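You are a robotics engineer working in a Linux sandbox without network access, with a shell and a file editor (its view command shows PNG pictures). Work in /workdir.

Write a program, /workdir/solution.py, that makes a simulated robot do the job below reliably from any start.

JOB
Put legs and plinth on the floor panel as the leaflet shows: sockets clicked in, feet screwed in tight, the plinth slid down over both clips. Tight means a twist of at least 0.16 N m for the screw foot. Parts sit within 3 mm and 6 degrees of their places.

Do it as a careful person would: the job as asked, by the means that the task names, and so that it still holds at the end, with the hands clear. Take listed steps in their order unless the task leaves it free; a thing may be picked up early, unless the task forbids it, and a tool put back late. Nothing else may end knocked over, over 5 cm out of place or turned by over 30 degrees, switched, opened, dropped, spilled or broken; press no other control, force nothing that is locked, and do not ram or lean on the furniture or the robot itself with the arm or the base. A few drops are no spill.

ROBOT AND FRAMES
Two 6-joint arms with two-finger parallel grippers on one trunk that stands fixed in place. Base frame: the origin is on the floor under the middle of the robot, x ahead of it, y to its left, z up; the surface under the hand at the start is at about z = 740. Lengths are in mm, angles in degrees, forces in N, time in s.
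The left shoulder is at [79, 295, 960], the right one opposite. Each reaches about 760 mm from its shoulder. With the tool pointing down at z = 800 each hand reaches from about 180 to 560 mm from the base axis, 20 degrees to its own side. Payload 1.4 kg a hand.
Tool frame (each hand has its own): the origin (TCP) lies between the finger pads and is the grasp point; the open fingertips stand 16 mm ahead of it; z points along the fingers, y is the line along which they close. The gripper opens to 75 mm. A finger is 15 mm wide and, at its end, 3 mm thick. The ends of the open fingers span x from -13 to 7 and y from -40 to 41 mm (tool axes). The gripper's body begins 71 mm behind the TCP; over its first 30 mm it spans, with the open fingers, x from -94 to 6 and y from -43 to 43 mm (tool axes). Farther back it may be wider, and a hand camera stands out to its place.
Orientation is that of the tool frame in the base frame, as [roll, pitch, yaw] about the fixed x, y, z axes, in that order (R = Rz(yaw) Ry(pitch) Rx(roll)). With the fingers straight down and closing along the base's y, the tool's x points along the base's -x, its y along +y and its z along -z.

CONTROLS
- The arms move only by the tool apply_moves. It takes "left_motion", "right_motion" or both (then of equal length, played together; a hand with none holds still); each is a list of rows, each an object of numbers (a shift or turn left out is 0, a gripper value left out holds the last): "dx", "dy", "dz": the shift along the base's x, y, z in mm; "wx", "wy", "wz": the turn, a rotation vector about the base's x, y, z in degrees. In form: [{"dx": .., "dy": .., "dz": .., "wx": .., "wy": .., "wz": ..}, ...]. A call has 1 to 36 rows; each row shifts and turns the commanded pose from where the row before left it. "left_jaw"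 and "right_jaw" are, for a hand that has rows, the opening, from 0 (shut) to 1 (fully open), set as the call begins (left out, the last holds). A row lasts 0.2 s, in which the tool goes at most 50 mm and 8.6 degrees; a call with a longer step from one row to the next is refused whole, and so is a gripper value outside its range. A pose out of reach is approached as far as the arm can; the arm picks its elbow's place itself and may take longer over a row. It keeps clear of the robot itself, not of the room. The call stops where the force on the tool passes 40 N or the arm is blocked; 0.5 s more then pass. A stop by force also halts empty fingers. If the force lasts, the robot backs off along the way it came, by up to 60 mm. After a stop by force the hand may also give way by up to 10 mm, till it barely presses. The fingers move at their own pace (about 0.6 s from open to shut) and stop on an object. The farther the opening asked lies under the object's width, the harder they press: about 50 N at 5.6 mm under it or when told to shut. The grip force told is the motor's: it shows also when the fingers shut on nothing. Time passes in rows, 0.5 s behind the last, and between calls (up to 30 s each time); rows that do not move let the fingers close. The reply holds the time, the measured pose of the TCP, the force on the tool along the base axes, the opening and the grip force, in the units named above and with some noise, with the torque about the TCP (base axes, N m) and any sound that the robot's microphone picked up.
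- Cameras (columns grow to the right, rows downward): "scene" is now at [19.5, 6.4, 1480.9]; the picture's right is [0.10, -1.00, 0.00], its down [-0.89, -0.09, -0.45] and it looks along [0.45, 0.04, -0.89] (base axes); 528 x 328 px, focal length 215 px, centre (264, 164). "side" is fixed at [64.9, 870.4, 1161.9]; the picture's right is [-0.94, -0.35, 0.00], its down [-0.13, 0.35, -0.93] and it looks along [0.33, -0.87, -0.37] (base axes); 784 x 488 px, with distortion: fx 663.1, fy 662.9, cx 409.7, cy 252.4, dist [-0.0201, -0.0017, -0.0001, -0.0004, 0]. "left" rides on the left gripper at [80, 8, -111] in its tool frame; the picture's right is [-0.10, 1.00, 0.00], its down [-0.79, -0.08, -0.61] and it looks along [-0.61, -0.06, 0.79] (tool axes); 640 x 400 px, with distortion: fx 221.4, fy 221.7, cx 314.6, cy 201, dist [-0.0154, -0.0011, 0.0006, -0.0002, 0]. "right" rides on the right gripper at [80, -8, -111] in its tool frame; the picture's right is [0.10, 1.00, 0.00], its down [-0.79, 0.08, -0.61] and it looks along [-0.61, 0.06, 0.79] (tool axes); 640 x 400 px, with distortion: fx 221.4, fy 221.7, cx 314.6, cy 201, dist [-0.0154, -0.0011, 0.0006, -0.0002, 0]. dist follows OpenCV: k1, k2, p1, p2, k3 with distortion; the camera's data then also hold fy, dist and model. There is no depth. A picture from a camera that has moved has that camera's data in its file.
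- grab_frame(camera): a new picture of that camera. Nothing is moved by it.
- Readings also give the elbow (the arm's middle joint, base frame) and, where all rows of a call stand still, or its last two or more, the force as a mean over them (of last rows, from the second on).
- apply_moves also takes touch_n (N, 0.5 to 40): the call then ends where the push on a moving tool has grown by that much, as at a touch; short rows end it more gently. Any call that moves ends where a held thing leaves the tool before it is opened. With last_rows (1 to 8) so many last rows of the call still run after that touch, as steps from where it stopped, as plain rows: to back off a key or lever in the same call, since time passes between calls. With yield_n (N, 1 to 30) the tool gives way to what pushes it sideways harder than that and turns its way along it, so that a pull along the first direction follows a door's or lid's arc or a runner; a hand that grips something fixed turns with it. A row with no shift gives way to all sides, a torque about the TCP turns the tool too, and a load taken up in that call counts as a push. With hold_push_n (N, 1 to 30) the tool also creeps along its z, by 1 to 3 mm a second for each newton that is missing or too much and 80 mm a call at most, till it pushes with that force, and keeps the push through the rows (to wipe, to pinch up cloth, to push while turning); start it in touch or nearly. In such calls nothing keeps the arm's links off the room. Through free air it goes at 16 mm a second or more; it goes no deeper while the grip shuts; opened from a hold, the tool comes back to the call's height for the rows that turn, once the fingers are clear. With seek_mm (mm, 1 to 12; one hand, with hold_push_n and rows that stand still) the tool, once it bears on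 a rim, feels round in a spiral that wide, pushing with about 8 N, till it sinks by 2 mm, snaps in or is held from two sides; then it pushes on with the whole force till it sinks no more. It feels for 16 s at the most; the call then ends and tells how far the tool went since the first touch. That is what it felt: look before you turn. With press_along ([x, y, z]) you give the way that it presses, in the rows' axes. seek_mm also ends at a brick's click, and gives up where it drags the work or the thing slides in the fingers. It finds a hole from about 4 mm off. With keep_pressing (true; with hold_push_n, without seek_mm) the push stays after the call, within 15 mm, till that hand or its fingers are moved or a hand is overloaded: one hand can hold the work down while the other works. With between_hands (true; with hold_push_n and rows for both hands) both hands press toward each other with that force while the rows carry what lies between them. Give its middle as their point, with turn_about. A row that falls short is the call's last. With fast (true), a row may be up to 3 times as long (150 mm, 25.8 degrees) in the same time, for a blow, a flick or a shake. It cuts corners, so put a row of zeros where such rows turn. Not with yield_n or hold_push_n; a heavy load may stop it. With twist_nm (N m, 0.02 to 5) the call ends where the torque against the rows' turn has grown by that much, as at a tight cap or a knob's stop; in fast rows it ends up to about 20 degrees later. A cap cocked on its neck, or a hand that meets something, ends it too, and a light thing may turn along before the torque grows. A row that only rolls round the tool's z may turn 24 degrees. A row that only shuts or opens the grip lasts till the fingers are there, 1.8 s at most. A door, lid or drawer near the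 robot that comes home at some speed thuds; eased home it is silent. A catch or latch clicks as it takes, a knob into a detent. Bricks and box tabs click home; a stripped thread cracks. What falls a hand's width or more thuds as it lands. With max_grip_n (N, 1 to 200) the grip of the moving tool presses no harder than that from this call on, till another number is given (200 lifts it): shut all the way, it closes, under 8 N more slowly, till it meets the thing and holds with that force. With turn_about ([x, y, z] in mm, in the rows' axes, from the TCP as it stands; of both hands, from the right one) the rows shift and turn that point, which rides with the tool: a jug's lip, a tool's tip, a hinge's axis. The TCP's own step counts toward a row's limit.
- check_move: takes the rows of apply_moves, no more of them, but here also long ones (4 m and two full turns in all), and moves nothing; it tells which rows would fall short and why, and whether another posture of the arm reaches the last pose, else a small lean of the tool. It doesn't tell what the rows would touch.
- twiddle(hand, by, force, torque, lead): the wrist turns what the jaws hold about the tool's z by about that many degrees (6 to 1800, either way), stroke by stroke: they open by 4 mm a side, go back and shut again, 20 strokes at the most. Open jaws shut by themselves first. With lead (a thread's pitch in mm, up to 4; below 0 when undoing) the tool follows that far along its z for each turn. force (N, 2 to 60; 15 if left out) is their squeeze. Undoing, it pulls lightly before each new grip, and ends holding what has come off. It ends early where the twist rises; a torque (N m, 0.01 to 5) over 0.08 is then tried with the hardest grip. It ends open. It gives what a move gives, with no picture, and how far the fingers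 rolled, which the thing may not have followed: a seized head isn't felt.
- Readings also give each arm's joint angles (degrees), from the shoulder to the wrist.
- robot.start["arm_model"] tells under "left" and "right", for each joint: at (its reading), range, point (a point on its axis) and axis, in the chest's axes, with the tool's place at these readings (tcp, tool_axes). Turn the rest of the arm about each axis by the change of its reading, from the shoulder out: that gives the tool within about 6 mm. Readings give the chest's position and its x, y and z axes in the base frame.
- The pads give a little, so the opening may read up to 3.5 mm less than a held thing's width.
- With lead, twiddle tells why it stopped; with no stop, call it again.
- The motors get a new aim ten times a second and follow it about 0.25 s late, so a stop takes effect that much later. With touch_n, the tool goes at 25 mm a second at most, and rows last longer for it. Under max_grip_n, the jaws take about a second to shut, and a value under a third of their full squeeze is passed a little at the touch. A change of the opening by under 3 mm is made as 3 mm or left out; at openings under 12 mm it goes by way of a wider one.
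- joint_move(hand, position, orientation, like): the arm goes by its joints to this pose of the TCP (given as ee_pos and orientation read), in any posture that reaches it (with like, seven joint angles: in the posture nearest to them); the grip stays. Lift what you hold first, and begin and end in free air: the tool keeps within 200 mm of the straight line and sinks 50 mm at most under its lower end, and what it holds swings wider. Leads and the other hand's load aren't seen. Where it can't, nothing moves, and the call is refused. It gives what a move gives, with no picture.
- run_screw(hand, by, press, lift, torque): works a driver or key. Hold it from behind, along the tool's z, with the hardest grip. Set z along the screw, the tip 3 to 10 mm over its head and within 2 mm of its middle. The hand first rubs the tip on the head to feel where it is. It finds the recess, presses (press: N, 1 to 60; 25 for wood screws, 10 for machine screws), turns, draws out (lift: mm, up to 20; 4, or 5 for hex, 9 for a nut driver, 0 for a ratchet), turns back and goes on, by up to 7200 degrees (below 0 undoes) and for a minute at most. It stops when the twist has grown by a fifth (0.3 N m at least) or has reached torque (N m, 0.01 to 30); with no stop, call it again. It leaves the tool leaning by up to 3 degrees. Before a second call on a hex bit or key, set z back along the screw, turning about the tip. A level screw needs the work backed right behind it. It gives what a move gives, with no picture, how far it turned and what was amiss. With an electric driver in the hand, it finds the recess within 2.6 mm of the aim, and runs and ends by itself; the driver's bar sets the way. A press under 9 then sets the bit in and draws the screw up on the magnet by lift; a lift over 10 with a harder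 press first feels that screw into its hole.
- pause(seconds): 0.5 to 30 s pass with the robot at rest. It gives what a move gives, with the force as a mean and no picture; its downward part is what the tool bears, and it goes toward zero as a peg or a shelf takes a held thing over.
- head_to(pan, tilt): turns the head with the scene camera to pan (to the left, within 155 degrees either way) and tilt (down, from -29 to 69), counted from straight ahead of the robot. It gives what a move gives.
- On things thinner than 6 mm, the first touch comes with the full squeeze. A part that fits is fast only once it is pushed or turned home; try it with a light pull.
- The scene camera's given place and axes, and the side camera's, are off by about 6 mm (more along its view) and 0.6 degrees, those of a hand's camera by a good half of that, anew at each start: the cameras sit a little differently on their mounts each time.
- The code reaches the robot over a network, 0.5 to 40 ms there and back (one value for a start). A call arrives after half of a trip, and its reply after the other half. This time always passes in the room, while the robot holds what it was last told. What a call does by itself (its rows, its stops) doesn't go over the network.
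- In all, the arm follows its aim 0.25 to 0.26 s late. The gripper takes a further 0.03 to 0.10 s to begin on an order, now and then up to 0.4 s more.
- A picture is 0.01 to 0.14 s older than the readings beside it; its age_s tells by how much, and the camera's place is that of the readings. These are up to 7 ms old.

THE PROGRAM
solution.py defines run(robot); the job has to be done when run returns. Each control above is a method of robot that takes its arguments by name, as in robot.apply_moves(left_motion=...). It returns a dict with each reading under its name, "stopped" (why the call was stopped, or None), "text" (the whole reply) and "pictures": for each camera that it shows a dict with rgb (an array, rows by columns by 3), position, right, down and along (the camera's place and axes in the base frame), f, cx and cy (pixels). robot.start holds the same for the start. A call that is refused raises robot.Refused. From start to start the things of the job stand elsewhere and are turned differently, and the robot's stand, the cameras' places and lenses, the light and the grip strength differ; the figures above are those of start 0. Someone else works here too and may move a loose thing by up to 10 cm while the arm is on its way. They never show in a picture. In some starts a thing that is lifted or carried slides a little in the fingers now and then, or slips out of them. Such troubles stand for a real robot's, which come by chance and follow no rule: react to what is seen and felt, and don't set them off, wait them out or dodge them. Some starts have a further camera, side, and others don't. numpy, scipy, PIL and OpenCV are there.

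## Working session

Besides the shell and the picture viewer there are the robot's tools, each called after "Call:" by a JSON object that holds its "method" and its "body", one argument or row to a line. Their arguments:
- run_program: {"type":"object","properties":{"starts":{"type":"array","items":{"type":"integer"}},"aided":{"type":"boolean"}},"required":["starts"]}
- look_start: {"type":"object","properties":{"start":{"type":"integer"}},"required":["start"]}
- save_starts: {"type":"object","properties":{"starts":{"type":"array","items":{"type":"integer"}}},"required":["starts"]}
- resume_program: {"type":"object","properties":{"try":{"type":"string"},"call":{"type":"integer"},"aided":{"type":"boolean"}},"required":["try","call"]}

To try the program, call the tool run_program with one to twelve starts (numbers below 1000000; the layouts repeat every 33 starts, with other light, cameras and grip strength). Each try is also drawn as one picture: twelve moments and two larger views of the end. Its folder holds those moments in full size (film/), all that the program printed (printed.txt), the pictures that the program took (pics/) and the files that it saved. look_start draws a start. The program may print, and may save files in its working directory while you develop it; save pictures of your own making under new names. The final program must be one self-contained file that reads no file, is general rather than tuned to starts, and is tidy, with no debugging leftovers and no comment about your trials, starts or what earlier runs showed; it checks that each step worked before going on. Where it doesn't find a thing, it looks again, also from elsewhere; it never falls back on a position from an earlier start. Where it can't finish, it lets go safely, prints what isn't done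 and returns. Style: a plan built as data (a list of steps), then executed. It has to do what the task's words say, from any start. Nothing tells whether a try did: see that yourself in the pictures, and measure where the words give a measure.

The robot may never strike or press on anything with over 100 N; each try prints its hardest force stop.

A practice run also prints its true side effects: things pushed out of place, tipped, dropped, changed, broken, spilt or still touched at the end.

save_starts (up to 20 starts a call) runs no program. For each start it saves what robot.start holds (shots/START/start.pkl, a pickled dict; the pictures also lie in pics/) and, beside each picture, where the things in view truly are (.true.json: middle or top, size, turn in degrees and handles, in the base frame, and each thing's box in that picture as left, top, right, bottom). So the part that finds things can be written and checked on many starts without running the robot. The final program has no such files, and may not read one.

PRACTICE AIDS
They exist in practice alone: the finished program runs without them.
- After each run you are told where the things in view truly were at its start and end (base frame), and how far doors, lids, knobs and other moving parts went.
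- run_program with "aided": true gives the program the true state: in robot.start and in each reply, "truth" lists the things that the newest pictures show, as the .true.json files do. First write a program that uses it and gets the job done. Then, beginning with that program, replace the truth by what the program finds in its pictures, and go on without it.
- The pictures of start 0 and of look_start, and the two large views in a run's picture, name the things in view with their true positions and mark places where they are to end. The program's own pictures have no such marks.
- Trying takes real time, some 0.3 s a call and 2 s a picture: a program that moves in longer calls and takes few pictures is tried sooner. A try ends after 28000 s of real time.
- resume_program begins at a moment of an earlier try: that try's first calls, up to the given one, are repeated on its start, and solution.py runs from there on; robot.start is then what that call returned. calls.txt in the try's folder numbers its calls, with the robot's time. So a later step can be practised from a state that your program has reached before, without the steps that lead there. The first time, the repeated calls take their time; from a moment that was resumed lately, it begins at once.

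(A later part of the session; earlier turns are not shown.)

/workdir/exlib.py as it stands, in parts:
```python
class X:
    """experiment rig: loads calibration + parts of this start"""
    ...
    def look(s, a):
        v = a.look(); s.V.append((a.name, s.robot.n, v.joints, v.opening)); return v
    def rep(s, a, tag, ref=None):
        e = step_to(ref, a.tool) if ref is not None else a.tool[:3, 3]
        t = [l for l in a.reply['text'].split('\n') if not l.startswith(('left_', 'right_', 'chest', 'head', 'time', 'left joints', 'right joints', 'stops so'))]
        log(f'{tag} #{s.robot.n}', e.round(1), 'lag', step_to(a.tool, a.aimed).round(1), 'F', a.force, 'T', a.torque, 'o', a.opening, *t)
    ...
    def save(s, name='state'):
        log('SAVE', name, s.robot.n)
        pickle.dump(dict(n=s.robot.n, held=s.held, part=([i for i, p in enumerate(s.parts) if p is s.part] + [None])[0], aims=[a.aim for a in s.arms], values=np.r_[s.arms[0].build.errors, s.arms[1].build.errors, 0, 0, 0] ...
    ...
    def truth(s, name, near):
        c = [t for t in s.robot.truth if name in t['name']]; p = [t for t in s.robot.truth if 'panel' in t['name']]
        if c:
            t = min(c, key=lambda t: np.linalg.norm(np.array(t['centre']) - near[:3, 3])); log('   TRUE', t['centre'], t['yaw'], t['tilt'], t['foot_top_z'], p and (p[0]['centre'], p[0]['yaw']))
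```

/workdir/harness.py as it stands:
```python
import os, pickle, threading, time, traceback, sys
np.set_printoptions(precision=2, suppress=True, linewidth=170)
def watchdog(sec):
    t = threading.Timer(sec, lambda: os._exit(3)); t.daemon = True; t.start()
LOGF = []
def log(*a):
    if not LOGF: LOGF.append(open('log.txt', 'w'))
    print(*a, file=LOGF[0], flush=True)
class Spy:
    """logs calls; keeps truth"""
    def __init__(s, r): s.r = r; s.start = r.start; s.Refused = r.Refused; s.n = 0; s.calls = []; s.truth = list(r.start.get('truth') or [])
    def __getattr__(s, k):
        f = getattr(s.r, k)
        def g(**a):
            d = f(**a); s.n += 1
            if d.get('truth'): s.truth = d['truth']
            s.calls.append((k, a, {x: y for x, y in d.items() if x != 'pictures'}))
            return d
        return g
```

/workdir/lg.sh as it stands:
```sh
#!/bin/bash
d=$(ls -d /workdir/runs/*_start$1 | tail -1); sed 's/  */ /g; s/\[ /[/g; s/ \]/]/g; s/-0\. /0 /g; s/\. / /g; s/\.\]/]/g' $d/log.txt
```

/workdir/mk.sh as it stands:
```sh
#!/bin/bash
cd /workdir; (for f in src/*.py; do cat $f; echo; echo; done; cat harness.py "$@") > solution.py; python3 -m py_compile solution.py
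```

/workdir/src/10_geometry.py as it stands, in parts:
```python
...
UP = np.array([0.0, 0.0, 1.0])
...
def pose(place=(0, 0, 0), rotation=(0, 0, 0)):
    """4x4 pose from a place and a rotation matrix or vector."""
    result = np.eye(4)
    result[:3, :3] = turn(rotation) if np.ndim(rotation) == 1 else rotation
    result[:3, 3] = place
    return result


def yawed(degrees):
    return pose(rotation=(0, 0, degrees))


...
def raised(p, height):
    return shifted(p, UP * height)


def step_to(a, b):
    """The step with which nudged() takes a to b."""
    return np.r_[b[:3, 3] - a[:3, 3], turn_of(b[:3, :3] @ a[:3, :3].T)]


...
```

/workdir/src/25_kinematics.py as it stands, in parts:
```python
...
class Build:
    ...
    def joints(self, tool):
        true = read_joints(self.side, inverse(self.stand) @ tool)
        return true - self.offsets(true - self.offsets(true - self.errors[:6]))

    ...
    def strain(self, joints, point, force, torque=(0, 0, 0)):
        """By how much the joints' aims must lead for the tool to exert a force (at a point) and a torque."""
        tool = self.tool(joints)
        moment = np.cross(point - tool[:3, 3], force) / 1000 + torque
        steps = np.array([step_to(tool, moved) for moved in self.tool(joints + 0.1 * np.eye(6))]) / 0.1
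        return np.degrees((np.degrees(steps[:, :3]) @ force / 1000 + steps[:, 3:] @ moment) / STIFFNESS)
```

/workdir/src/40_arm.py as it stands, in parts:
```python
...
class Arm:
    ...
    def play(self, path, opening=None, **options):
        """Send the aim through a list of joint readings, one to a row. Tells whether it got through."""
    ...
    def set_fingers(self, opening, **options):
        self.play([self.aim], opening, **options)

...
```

```bash
cd /workdir; ./lg.sh 32 | sed 's/ lag \[[^]]*\]//'
```

```text
choose foot 6.052281042592774 1022 [0 0 28.18]
 d [1.95 -0.28 -0.32 0.08 0.36 0.12]
refit 0.75 [1.95 -0.28 -0.32 0.08 0.36 0]
at grasp #344 [-1.2 -0.3 -0.3 -0.1 0.1 0.1] F [0.1 0.5 -0.5] T [0 -0.01 0] o 74.8
shut #345 [-0.7 -0.5 1 -0.1 0.2 -0] F [-0.1 0 -0.2] T [-0.01 0.02 -0.02] o 52.9
see #348 held 0.80 [-1.1 -0.3 -0.3 0.2 -0.4 -1.5] panel 0.90 [-1.7 -0.2 -0.5 0 -0.1 -0.3] ERR [3 0.4 19.9 0.5 0.4 1.6]
see #350 held 0.83 [0 0 0 -0.1 0 -0.2] panel 0.90 [-1.5 -0.4 -0.2 -0.1 -0.1 -0.4] ERR [1.2 0.9 8.1 0 0.3 0.7]
hover #352 [-0.4 0.2 2.9 0.1 -0.1 -0] F [1.3 1.1 -0.5] T [0.02 0.03 0.01] o 52.9
[37.71 39.01 69.62 72.29 89.47 -109]
down-4 #353 [0.7 1.9 -1.1 0.2 -0.3 0.1] F [0.5 -0.8 -1.1] T [-0.02 -0.02 -0.02] o 52.9
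down-8 #354 [0.4 1.6 -5.1 0.2 -0.3 0.1] F [0.1 0.4 -0.2] T [0 0.02 -0.03] o 52.9
down-12 #355 [0.6 1.6 -10.4 0.1 -0.1 0.1] F [-0.4 -0.3 0.4] T [0.01 0.03 -0.03] o 52.8
down-16 #356 [0.7 1.2 -14.9 0.1 -0.1 -0] F [-2.3 -1.7 -0.9] T [-0.01 0.04 -0.02] o 52.8
down-22 #357 [-0.3 1 -17 0.1 0.1 -0] F [-2.1 -1.7 2.3] T [-0.02 0.04 0.04] o 52.8
see #358 held 0.82 [0 0 0 0.1 0 -0.2] panel 0.89 [-1.1 -0.8 -0.1 -0.1 -0.1 -0.5] ERR [0.3 0.1 -17 0.1 0 0.3]
 TRUE [438.0, -53.0, 859.0] 31.0 0 [838.0, 880.0] ([359.0, 53.0, 749.0], -90.0)
SAVE f0 358
room [(-120, 2), (-90, 3), (-60, 8), (-30, 14), (0, 8), (30, -22), (60, -55), (90, -35), (120, -2)]
turn0,-20 #359 [-0.5 0.8 -17.4 0.2 0.4 -19.8] F [-1 -0.8 1.4] T [0.01 -0.01 0.07] o 52.8
turn0,-40 #360 [-0.7 1 -17.7 -0.1 0.2 -39.4] F [-2.2 -1.8 1.5] T [0.03 0 0.01] o 52.8
turn0,-60 #361 [-1.1 2.5 -17.4 -0.1 0.1 -59.3] F [3.6 3 3.7] T [0.07 0.05 0.07] o 52.8
 TRUE [438.0, -52.0, 859.0] -28.0 0 [837.0, 880.0] ([359.0, 53.0, 749.0], -90.0)
regrip #369 [7.7 -35 -13.2 1.6 -1.9 5] F [0.5 5.2 2.3] T [0.18 -0.01 -0.05] o 51.0
mid #370 [5.2 -16 -12.6 -3.5 -0.6 -0.6] F [-1.2 -2.5 3.7] T [-0.18 -0.03 0.04] o 50.9
turn1,-20 #371 [-0.8 -17.2 -12.4 -3.8 -0.2 -20.2] F [-0.1 -3.1 4.3] T [-0.19 0.16 0.04] o 50.9
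turn1,-40 #372 [-7.2 -15.6 -12 -4.2 0.5 -39.8] F [1 -1.1 4.8] T [-0.13 0.27 0.08] o 50.9
turn1,-60 #373 [-12.7 -11.8 -11.8 -4.4 1 -59.6] F [2.4 0.6 6.2] T [-0.11 0.32 0.09] o 50.9
 TRUE [428.0, -54.0, 861.0] -115.0 6 [836.0, 886.0] ([359.0, 53.0, 749.0], -91.0)
regrip #381 [-4.6 -54.9 -5 -2.1 0.9 3.5] F [-1.4 -0.9 1.5] T [0.06 0.04 0.01] o 0.0
mid #382 [-9 -13.2 -16.3 -2.8 2.9 -0.4] F [-3 -3.4 0.8] T [0.05 0.01 0.06] o 0.0
turn2,-20 #383 [-12.2 -14.3 -15.5 -3.7 3 -20.4] F [-2.7 -2.8 1.6] T [-0.03 0.07 0.01] o 0.0
turn2,-40 #384 [-16.5 -14.1 -14.6 -5.1 2.9 -40.1] F [-3.4 -4.1 0.7] T [0.04 0 0.04] o 0.0
turn2,-60 #385 [-19.4 -13.6 -13.2 -6.1 2.5 -60.1] F [-5.8 -4.3 0.4] T [0.06 -0.02 0.03] o 0.0
 TRUE [442.0, -36.0, 861.0] -129.0 12 [833.0, 889.0] ([358.0, 51.0, 749.0], -91.0)
regrip #393 [0.7 -49.1 -2.8 -0.5 -0.3 3.8] F [-0.6 0.9 0.7] T [0.03 -0.01 0.01] o 0.0
mid #394 [0.8 -10.5 -2.3 -2.1 -0.1 -0.3] F [-0.4 -1.4 5] T [0 0.01 0.04] o 0.0
turn3,-20 #395 [-0.7 -10.9 -2.4 -2.2 -0.3 -20.2] F [-1.6 -3 4] T [-0.01 -0.03 0.02] o 0.0
turn3,-40 #396 [-2.9 -10.4 -2.6 -2.6 -0.3 -40] F [-3.4 -3.1 4] T [0.01 -0.01 0.06] o 0.0
turn3,-60 #397 [-4.9 -9.3 -2.3 -2.7 -0.4 -59.8] F [-3.5 -3.7 4.4] T [0 -0.01 0.06] o 0.0
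 TRUE [438.0, -35.0, 862.0] -76.0 12 [834.0, 889.0] ([358.0, 50.0, 749.0], -91.0)
regrip #405 [-3.3 -42.9 -2.6 0.2 0.7 3.8] F [-0.2 -1.2 0] T [0.03 0.02 -0.02] o 0.0
mid #406 [-8.2 -11 -6.4 -1.7 2.1 -0.7] F [-0.3 -1.2 0.5] T [-0.02 0.01 0.01] o 0.0
turn4,-20 #407 [-9.1 -11.8 -5.4 -2.4 2.2 -20.6] F [1.7 0.8 2.9] T [-0.03 0.01 0.04] o 0.0
turn4,-40 #408 [-11.1 -10.5 -5 -2.9 2.2 -40.4] F [-2.6 -4.1 0.4] T [0 0.05 0.05] o 0.0
turn4,-60 #409 [-12.2 -10.2 -3.5 -3 1.8 -60.2] F [-2.7 -2.4 1.7] T [0.05 0.01 0.06] o 0.0
 TRUE [442.0, -37.0, 862.0] -86.0 12 [834.0, 890.0] ([358.0, 50.0, 749.0], -91.0)
regrip #417 [0.6 -42.6 0.3 0.5 0 3.5] F [0.2 -0.3 0.3] T [0.02 0 -0.05] o 0.0
mid #418 [-6.9 -9.8 -5.2 -1.7 2.1 -0.6] F [-0.3 -0.5 1.5] T [-0.04 0.03 0.02] o 0.0
SAVE f1 418
SAVE state 418
```

```bash
cd /workdir; cat > e12.py <<'EOF'
def run(robot):
    watchdog(2500); robot = Spy(robot); x = X(robot, '021_start32/f0.pkl'); a = x.arms[1]; part = x.part
    try:
        here = a.tool; C = here @ x.held; w = 64; T = raised(here, 17); g = C
        def at(angle, dz=0, load=0):
            q = a.build.joints(raised(pose(C[:3, 3]) @ yawed(angle) @ pose(-C[:3, 3]) @ here, dz)); return q + a.build.strain(q, C[:3, 3], -UP * load)
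        for t in range(-180, 1, 30): log(t, at(t).round())
        dz = 0; done = False
        for s in range(30):
            for ang in (-33, -66, -100):
                a.play(np.array([at(t, dz, 2) for t in np.linspace(ang + 33, ang, 7)[1:]] + [at(ang, dz, 2)] * 2), twist_nm=0.1 if 0 else 0.3); 
                lag = step_to(a.tool, a.aimed)[5]
                if ang == -100 or abs(a.torque[2]) > .1: x.rep(a, f'turn{s},{ang} lag{lag:.1f}', T)
                if a.reply['stopped'] or abs(a.torque[2]) > .2: done = True; break
            dz = step_to(here, a.tool)[2]
            if s % 3 == 0 or done: x.look(a); x.truth('foot', g)
            if done: break
            x.save(f'k{s}')
            a.play([at(-100, dz)]); a.set_fingers(w); a.play(np.array([at(t, dz) for t in np.linspace(-100, 0, 15)[1:]])); a.set_fingers(0)
        x.save('f1')
    except Exception: log(traceback.format_exc())
    x.save()
EOF
./mk.sh exlib.py e12.py
```

```text
(no output)
```

Call:
{"method": "resume_program", "body": {
  "try": "021_start32",
  "call": 358,
  "aided": true
}}

```text
start 32: the program ran to its end; ended at 750 s after 106 calls; force stops 0; side effects: plinth foot2 is still touched; picture: runs/022_start32/film.png
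truly, at the start (base frame, mm): floor panel middle [360.0, 50.0, 749.0], turned -90.0 degrees; leg tube middle [215.0, 382.0, 794.0], turned 129.0 degrees; plinth clip middle [575.0, -206.0, 747.0], turned 137.0 degrees; leg tube middle [370.0, 242.0, 794.0], turned -81.0 degrees; plinth clip middle [457.0, -293.0, 756.0], turned 8.0 degrees; leg tube middle [376.0, 305.0, 794.0], turned 161.0 degrees; leg tube middle [553.0, 320.0, 785.0], turned -108.0 degrees; short plinth middle [353.0, -375.0, 799.0], turned 2.0 degrees; leg socket middle [340.0, 509.0, 758.0], turned -88.0 degrees; leg socket middle [503.0, 474.0, 763.0], turned -126.0 degrees; leg socket middle [356.0, 394.0, 767.0], turned -159.0 degrees; leg socket middle [447.0, 364.0, 768.0], turned -13.0 degrees; screw foot middle [256.0, -197.0, 771.0], turned -88.0 degrees; screw foot middle [258.0, -284.0, 771.0], turned -88.0 degrees; screw foot middle [343.0, -195.0, 771.0], turned -88.0 degrees; screw foot middle [345.0, -282.0, 771.0], turned -88.0 degrees
truly, at the end (base frame, mm): floor panel middle [359.0, 53.0, 749.0], turned -90.0 degrees; leg tube middle [260.0, 159.0, 809.0], turned 89.0 degrees; plinth clip middle [446.0, -52.0, 791.0], turned 89.0 degrees; leg tube middle [258.0, -51.0, 809.0], turned -151.0 degrees; plinth clip middle [448.0, 157.0, 791.0], turned 90.0 degrees; leg tube middle [440.0, 158.0, 809.0], turned 90.0 degrees; leg tube middle [437.0, -52.0, 809.0], turned -155.0 degrees; short plinth middle [482.0, 53.0, 808.0], turned 89.0 degrees; leg socket middle [260.0, 159.0, 766.0], turned -90.0 degrees; leg socket middle [258.0, -51.0, 766.0], turned 90.0 degrees; leg socket middle [438.0, -52.0, 766.0], turned 89.0 degrees; leg socket middle [440.0, 158.0, 766.0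], turned -90.0 degrees; screw foot middle [255.0, -196.0, 771.0], turned -88.0 degrees; screw foot middle [258.0, -283.0, 771.0], turned -88.0 degrees; screw foot middle [437.0, -52.0, 847.0], turned 27.0 degrees; screw foot middle [345.0, -281.0, 771.0], turned -88.0 degrees
```

```bash
cd /workdir; ./lg.sh 32 | sed 's/ lag \[[^]]*\]//'
```

```text
-180 [28 50 55 76 88 61]
-150 [30 56 43 82 88 33]
-120 [32 60 36 85 89 5]
-90 [35 58 40 84 89 -22]
-60 [37 53 50 79 89 -50]
-30 [38 46 62 73 89 -79]
0 [38 40 73 69 89 -109]
turn0,-100 lag-0.9 #361 [-0.6 0.5 -17.9 -0.1 -0.1 -99.1] F [-0.9 -0.3 1.8] T [-0.07 -0.03 0.01] o 52.8
 TRUE [438.0, -52.0, 858.0] -68.0 0 [837.0, 879.0] ([359.0, 53.0, 749.0], -90.0)
SAVE k0 362
turn1,-100 lag-0.6 #369 [-1 0.4 -19.8 0 -0.3 -99.4] F [-0.3 -0.8 -0.3] T [-0.01 0 0.04] o 52.2
SAVE k1 369
turn2,-100 lag-0.8 #376 [-0.6 0.4 -22.3 -0.3 -0.2 -99.2] F [-1.2 -0.8 0.4] T [-0.03 -0.06 0.02] o 53.0
SAVE k2 376
turn3,-100 lag-0.9 #383 [-1.3 0.3 -24.1 0.2 -0.2 -99.1] F [0.6 0.9 1] T [0.05 0.02 0.02] o 52.5
 TRUE [437.0, -52.0, 856.0] -4.0 0 [835.0, 877.0] ([359.0, 53.0, 749.0], -90.0)
SAVE k3 384
turn4,-100 lag-0.9 #391 [-1.6 0.1 -26.1 0.2 0.2 -99.1] F [-2.3 -1.2 1] T [0 0.01 0.02] o 52.7
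SAVE k4 391
turn5,-100 lag-1.0 #398 [-1.5 -0.1 -27.2 -0.2 -0.3 -99] F [0.8 0 1.3] T [0.01 0 0.08] o 52.9
SAVE k5 398
turn6,-100 lag-0.7 #405 [-1.1 -0.4 -28.2 0 0 -99.3] F [-1.7 -1.7 1.1] T [-0.01 -0.06 0.02] o 52.0
 TRUE [438.0, -52.0, 853.0] 60.0 0 [832.0, 875.0] ([359.0, 53.0, 749.0], -90.0)
SAVE k6 406
turn7,-100 lag-1.0 #413 [-1.9 1.3 -28.9 0.2 0.2 -99] F [3.8 2.9 1.7] T [0.02 -0.01 0.05] o 53.0
SAVE k7 413
turn8,-100 lag-0.7 #420 [-2 -0.4 -30.1 0 0.3 -99.3] F [-1.7 -0.6 -0.1] T [0.04 0.01 0.07] o 52.7
SAVE k8 420
turn9,-100 lag-0.9 #427 [-1.6 0.5 -30.5 0.1 0.2 -99.1] F [-0.4 0.2 0.6] T [0.05 0 0.04] o 52.6
 TRUE [437.0, -52.0, 851.0] 124.0 0 [830.0, 872.0] ([359.0, 53.0, 749.0], -90.0)
SAVE k9 428
turn10,-100 lag-1.2 #435 [-1.9 0.4 -31.1 0.1 0.2 -98.8] F [-1 -1 1.2] T [0.01 0.03 0.03] o 53.1
SAVE k10 435
turn11,-100 lag-0.8 #442 [-2.3 -0.6 -31.1 0.4 0.2 -99.2] F [-0.4 -0.2 1.5] T [0.04 0 0.06] o 52.3
SAVE k11 442
turn12,-100 lag-1.1 #449 [-1.8 -0.4 -30 0.3 -0.1 -98.9] F [-0.6 -0.4 1.6] T [0.05 0.01 0.01] o 52.9
 TRUE [438.0, -52.0, 848.0] -172.0 0 [827.0, 870.0] ([359.0, 53.0, 749.0], -90.0)
SAVE k12 450
turn13,-100 lag-1.1 #457 [-2.1 0 -28.8 0 0.3 -98.9] F [0.3 0.2 0.9] T [0.01 0.02 0.02] o 53.0
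SAVE k13 457
turn14,-66 lag-3.0 #463 [-1.5 -1 -27.5 -0.1 0 -63] F [-0.2 -1.9 0] T [-0.02 0.04 0.29] o 52.3
 TRUE [437.0, -52.0, 847.0] 27.0 1 [826.0, 869.0] ([359.0, 53.0, 749.0], -90.0)
SAVE f1 464
SAVE state 464
```

```bash
cd /workdir; cat > e13.py <<'EOF'
def run(robot):
    watchdog(2500); robot = Spy(robot); x = X(robot, '022_start32/k13.pkl'); a = x.arms[1]; part = x.part
    try:
        here = a.tool; C = here @ x.held; w = 64; T = here; g = C
        def at(angle, dz=0, load=0):
            q = a.build.joints(raised(pose(C[:3, 3]) @ yawed(angle) @ pose(-C[:3, 3]) @ here, dz)); return q + a.build.strain(q, C[:3, 3], -UP * load)
        a.play([at(0)]); a.set_fingers(w); a.play(np.array([at(t, 3) for t in np.linspace(0, 100, 15)[1:]])); a.set_fingers(0)
        a.play(np.array([at(t, 3, 1) for t in np.linspace(100, 60, 8)[1:]]))
        def step(ang):
            a.play([at(ang, 2.5, 1)] * 3); x.look(a); tt = lambda n: [t['yaw'] for t in robot.truth if n in t['name'] and np.hypot(t['centre'][0] - 438, t['centre'][1] + 52) < (30 if n != 'panel' else 400)]
            log(ang, 'got', round(step_to(here, a.tool)[5], 1), 'Tz', a.torque[2], a.reply.get('heard'), 'foot', tt('foot'), 'tube', tt('tube'), 'sock', tt('socket'), 'panel', tt('panel'))
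        for ang in (56, 52, 48, 44, 41, 38, 35, 32, 35, 38, 41, 44, 47, 50, 53, 47, 41, 35, 32, 29, 26, 23, 20, 17, 14, 10, 6): step(ang)
    except Exception: log(traceback.format_exc())
    x.save()
EOF
./mk.sh exlib.py e13.py
```

```text
(no output)
```

Call:
{"method": "resume_program", "body": {
  "try": "022_start32",
  "call": 457,
  "aided": true
}}

```text
start 32: the program ran to its end; ended at 778 s after 59 calls; force stops 0; side effects: plinth foot2 is still touched; picture: runs/023_start32/film.png
truly, at the start (base frame, mm): floor panel middle [360.0, 50.0, 749.0], turned -90.0 degrees; leg tube middle [215.0, 382.0, 794.0], turned 129.0 degrees; plinth clip middle [575.0, -206.0, 747.0], turned 137.0 degrees; leg tube middle [370.0, 242.0, 794.0], turned -81.0 degrees; plinth clip middle [457.0, -293.0, 756.0], turned 8.0 degrees; leg tube middle [376.0, 305.0, 794.0], turned 161.0 degrees; leg tube middle [553.0, 320.0, 785.0], turned -108.0 degrees; short plinth middle [353.0, -375.0, 799.0], turned 2.0 degrees; leg socket middle [340.0, 509.0, 758.0], turned -88.0 degrees; leg socket middle [503.0, 474.0, 763.0], turned -126.0 degrees; leg socket middle [356.0, 394.0, 767.0], turned -159.0 degrees; leg socket middle [447.0, 364.0, 768.0], turned -13.0 degrees; screw foot middle [256.0, -197.0, 771.0], turned -88.0 degrees; screw foot middle [258.0, -284.0, 771.0], turned -88.0 degrees; screw foot middle [343.0, -195.0, 771.0], turned -88.0 degrees; screw foot middle [345.0, -282.0, 771.0], turned -88.0 degrees
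truly, at the end (base frame, mm): floor panel middle [370.0, 65.0, 749.0], turned -97.0 degrees; leg tube middle [284.0, 182.0, 809.0], turned 83.0 degrees; plinth clip middle [445.0, -50.0, 791.0], turned 82.0 degrees; leg tube middle [258.0, -27.0, 809.0], turned -157.0 degrees; plinth clip middle [471.0, 158.0, 791.0], turned 83.0 degrees; leg tube middle [463.0, 159.0, 809.0], turned 83.0 degrees; leg tube middle [437.0, -49.0, 810.0], turned -167.0 degrees; short plinth middle [492.0, 51.0, 808.0], turned 83.0 degrees; leg socket middle [284.0, 182.0, 766.0], turned -97.0 degrees; leg socket middle [258.0, -27.0, 766.0], turned 83.0 degrees; leg socket middle [437.0, -49.0, 766.0], turned 82.0 degrees; leg socket middle [463.0, 159.0, 766.0], turned -97.0 degrees; screw foot middle [255.0, -196.0, 771.0], turned -88.0 degrees; screw foot middle [258.0, -283.0, 771.0], turned -88.0 degrees; screw foot middle [437.0, -49.0, 848.0], turned 14.0 degrees; screw foot middle [345.0, -281.0, 771.0], turned -88.0 degrees
```

```bash
cd /workdir; ./lg.sh 32 | sed 's/ lag \[[^]]*\]//'
```

```text
56 got 57.6 Tz 0.13 None foot [48.0] tube [-154.0] sock [90.0] panel [-90.0]
52 got 53.7 Tz 0.17 None foot [44.0] tube [-154.0] sock [89.0] panel [-90.0]
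48 got 50.2 Tz 0.18 None foot [40.0] tube [-154.0] sock [89.0] panel [-90.0]
44 got 46.3 Tz 0.21 None foot [37.0] tube [-155.0] sock [89.0] panel [-90.0]
41 got 43.4 Tz 0.28 None foot [34.0] tube [-155.0] sock [89.0] panel [-90.0]
38 got 40.6 Tz 0.27 None foot [31.0] tube [-155.0] sock [89.0] panel [-90.0]
35 got 37.9 Tz 0.33 None foot [28.0] tube [-155.0] sock [89.0] panel [-90.0]
32 got 35.2 Tz 0.35 None foot [26.0] tube [-156.0] sock [89.0] panel [-90.0]
35 got 36.4 Tz 0.25 None foot [27.0] tube [-155.0] sock [89.0] panel [-90.0]
38 got 38.3 Tz 0.08 None foot [28.0] tube [-153.0] sock [90.0] panel [-90.0]
41 got 41.2 Tz 0.0 None foot [31.0] tube [-151.0] sock [90.0] panel [-90.0]
44 got 44.0 Tz -0.08 None foot [34.0] tube [-148.0] sock [90.0] panel [-90.0]
47 got 45.9 Tz -0.24 None foot [36.0] tube [-146.0] sock [90.0] panel [-90.0]
50 got 48.4 Tz -0.27 None foot [38.0] tube [-146.0] sock [90.0] panel [-90.0]
53 got 51.6 Tz -0.29 None foot [41.0] tube [-146.0] sock [90.0] panel [-90.0]
47 got 47.5 Tz -0.02 None foot [38.0] tube [-149.0] sock [90.0] panel [-90.0]
41 got 42.6 Tz 0.17 None foot [33.0] tube [-154.0] sock [89.0] panel [-90.0]
35 got 37.5 Tz 0.24 None foot [28.0] tube [-155.0] sock [89.0] panel [-90.0]
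32 got 35.1 Tz 0.33 None foot [26.0] tube [-156.0] sock [89.0] panel [-90.0]
29 got 33.4 Tz 0.5 None foot [24.0] tube [-158.0] sock [89.0] panel [-90.0]
26 got 31.5 Tz 0.62 None foot [23.0] tube [-158.0] sock [89.0] panel [-90.0]
23 got 29.5 Tz 0.91 None foot [23.0] tube [-159.0] sock [89.0] panel [-90.0]
20 got 27.9 Tz 1.08 None foot [22.0] tube [-160.0] sock [89.0] panel [-90.0]
17 got 26.1 Tz 1.26 None foot [22.0] tube [-160.0] sock [89.0] panel [-90.0]
14 got 23.8 Tz 1.37 None foot [21.0] tube [-160.0] sock [89.0] panel [-90.0]
10 got 17.4 Tz 1.09 None foot [16.0] tube [-166.0] sock [82.0] panel [-97.0]
6 got 16.0 Tz 1.42 None foot [14.0] tube [-167.0] sock [82.0] panel [-97.0]
SAVE state 516
```

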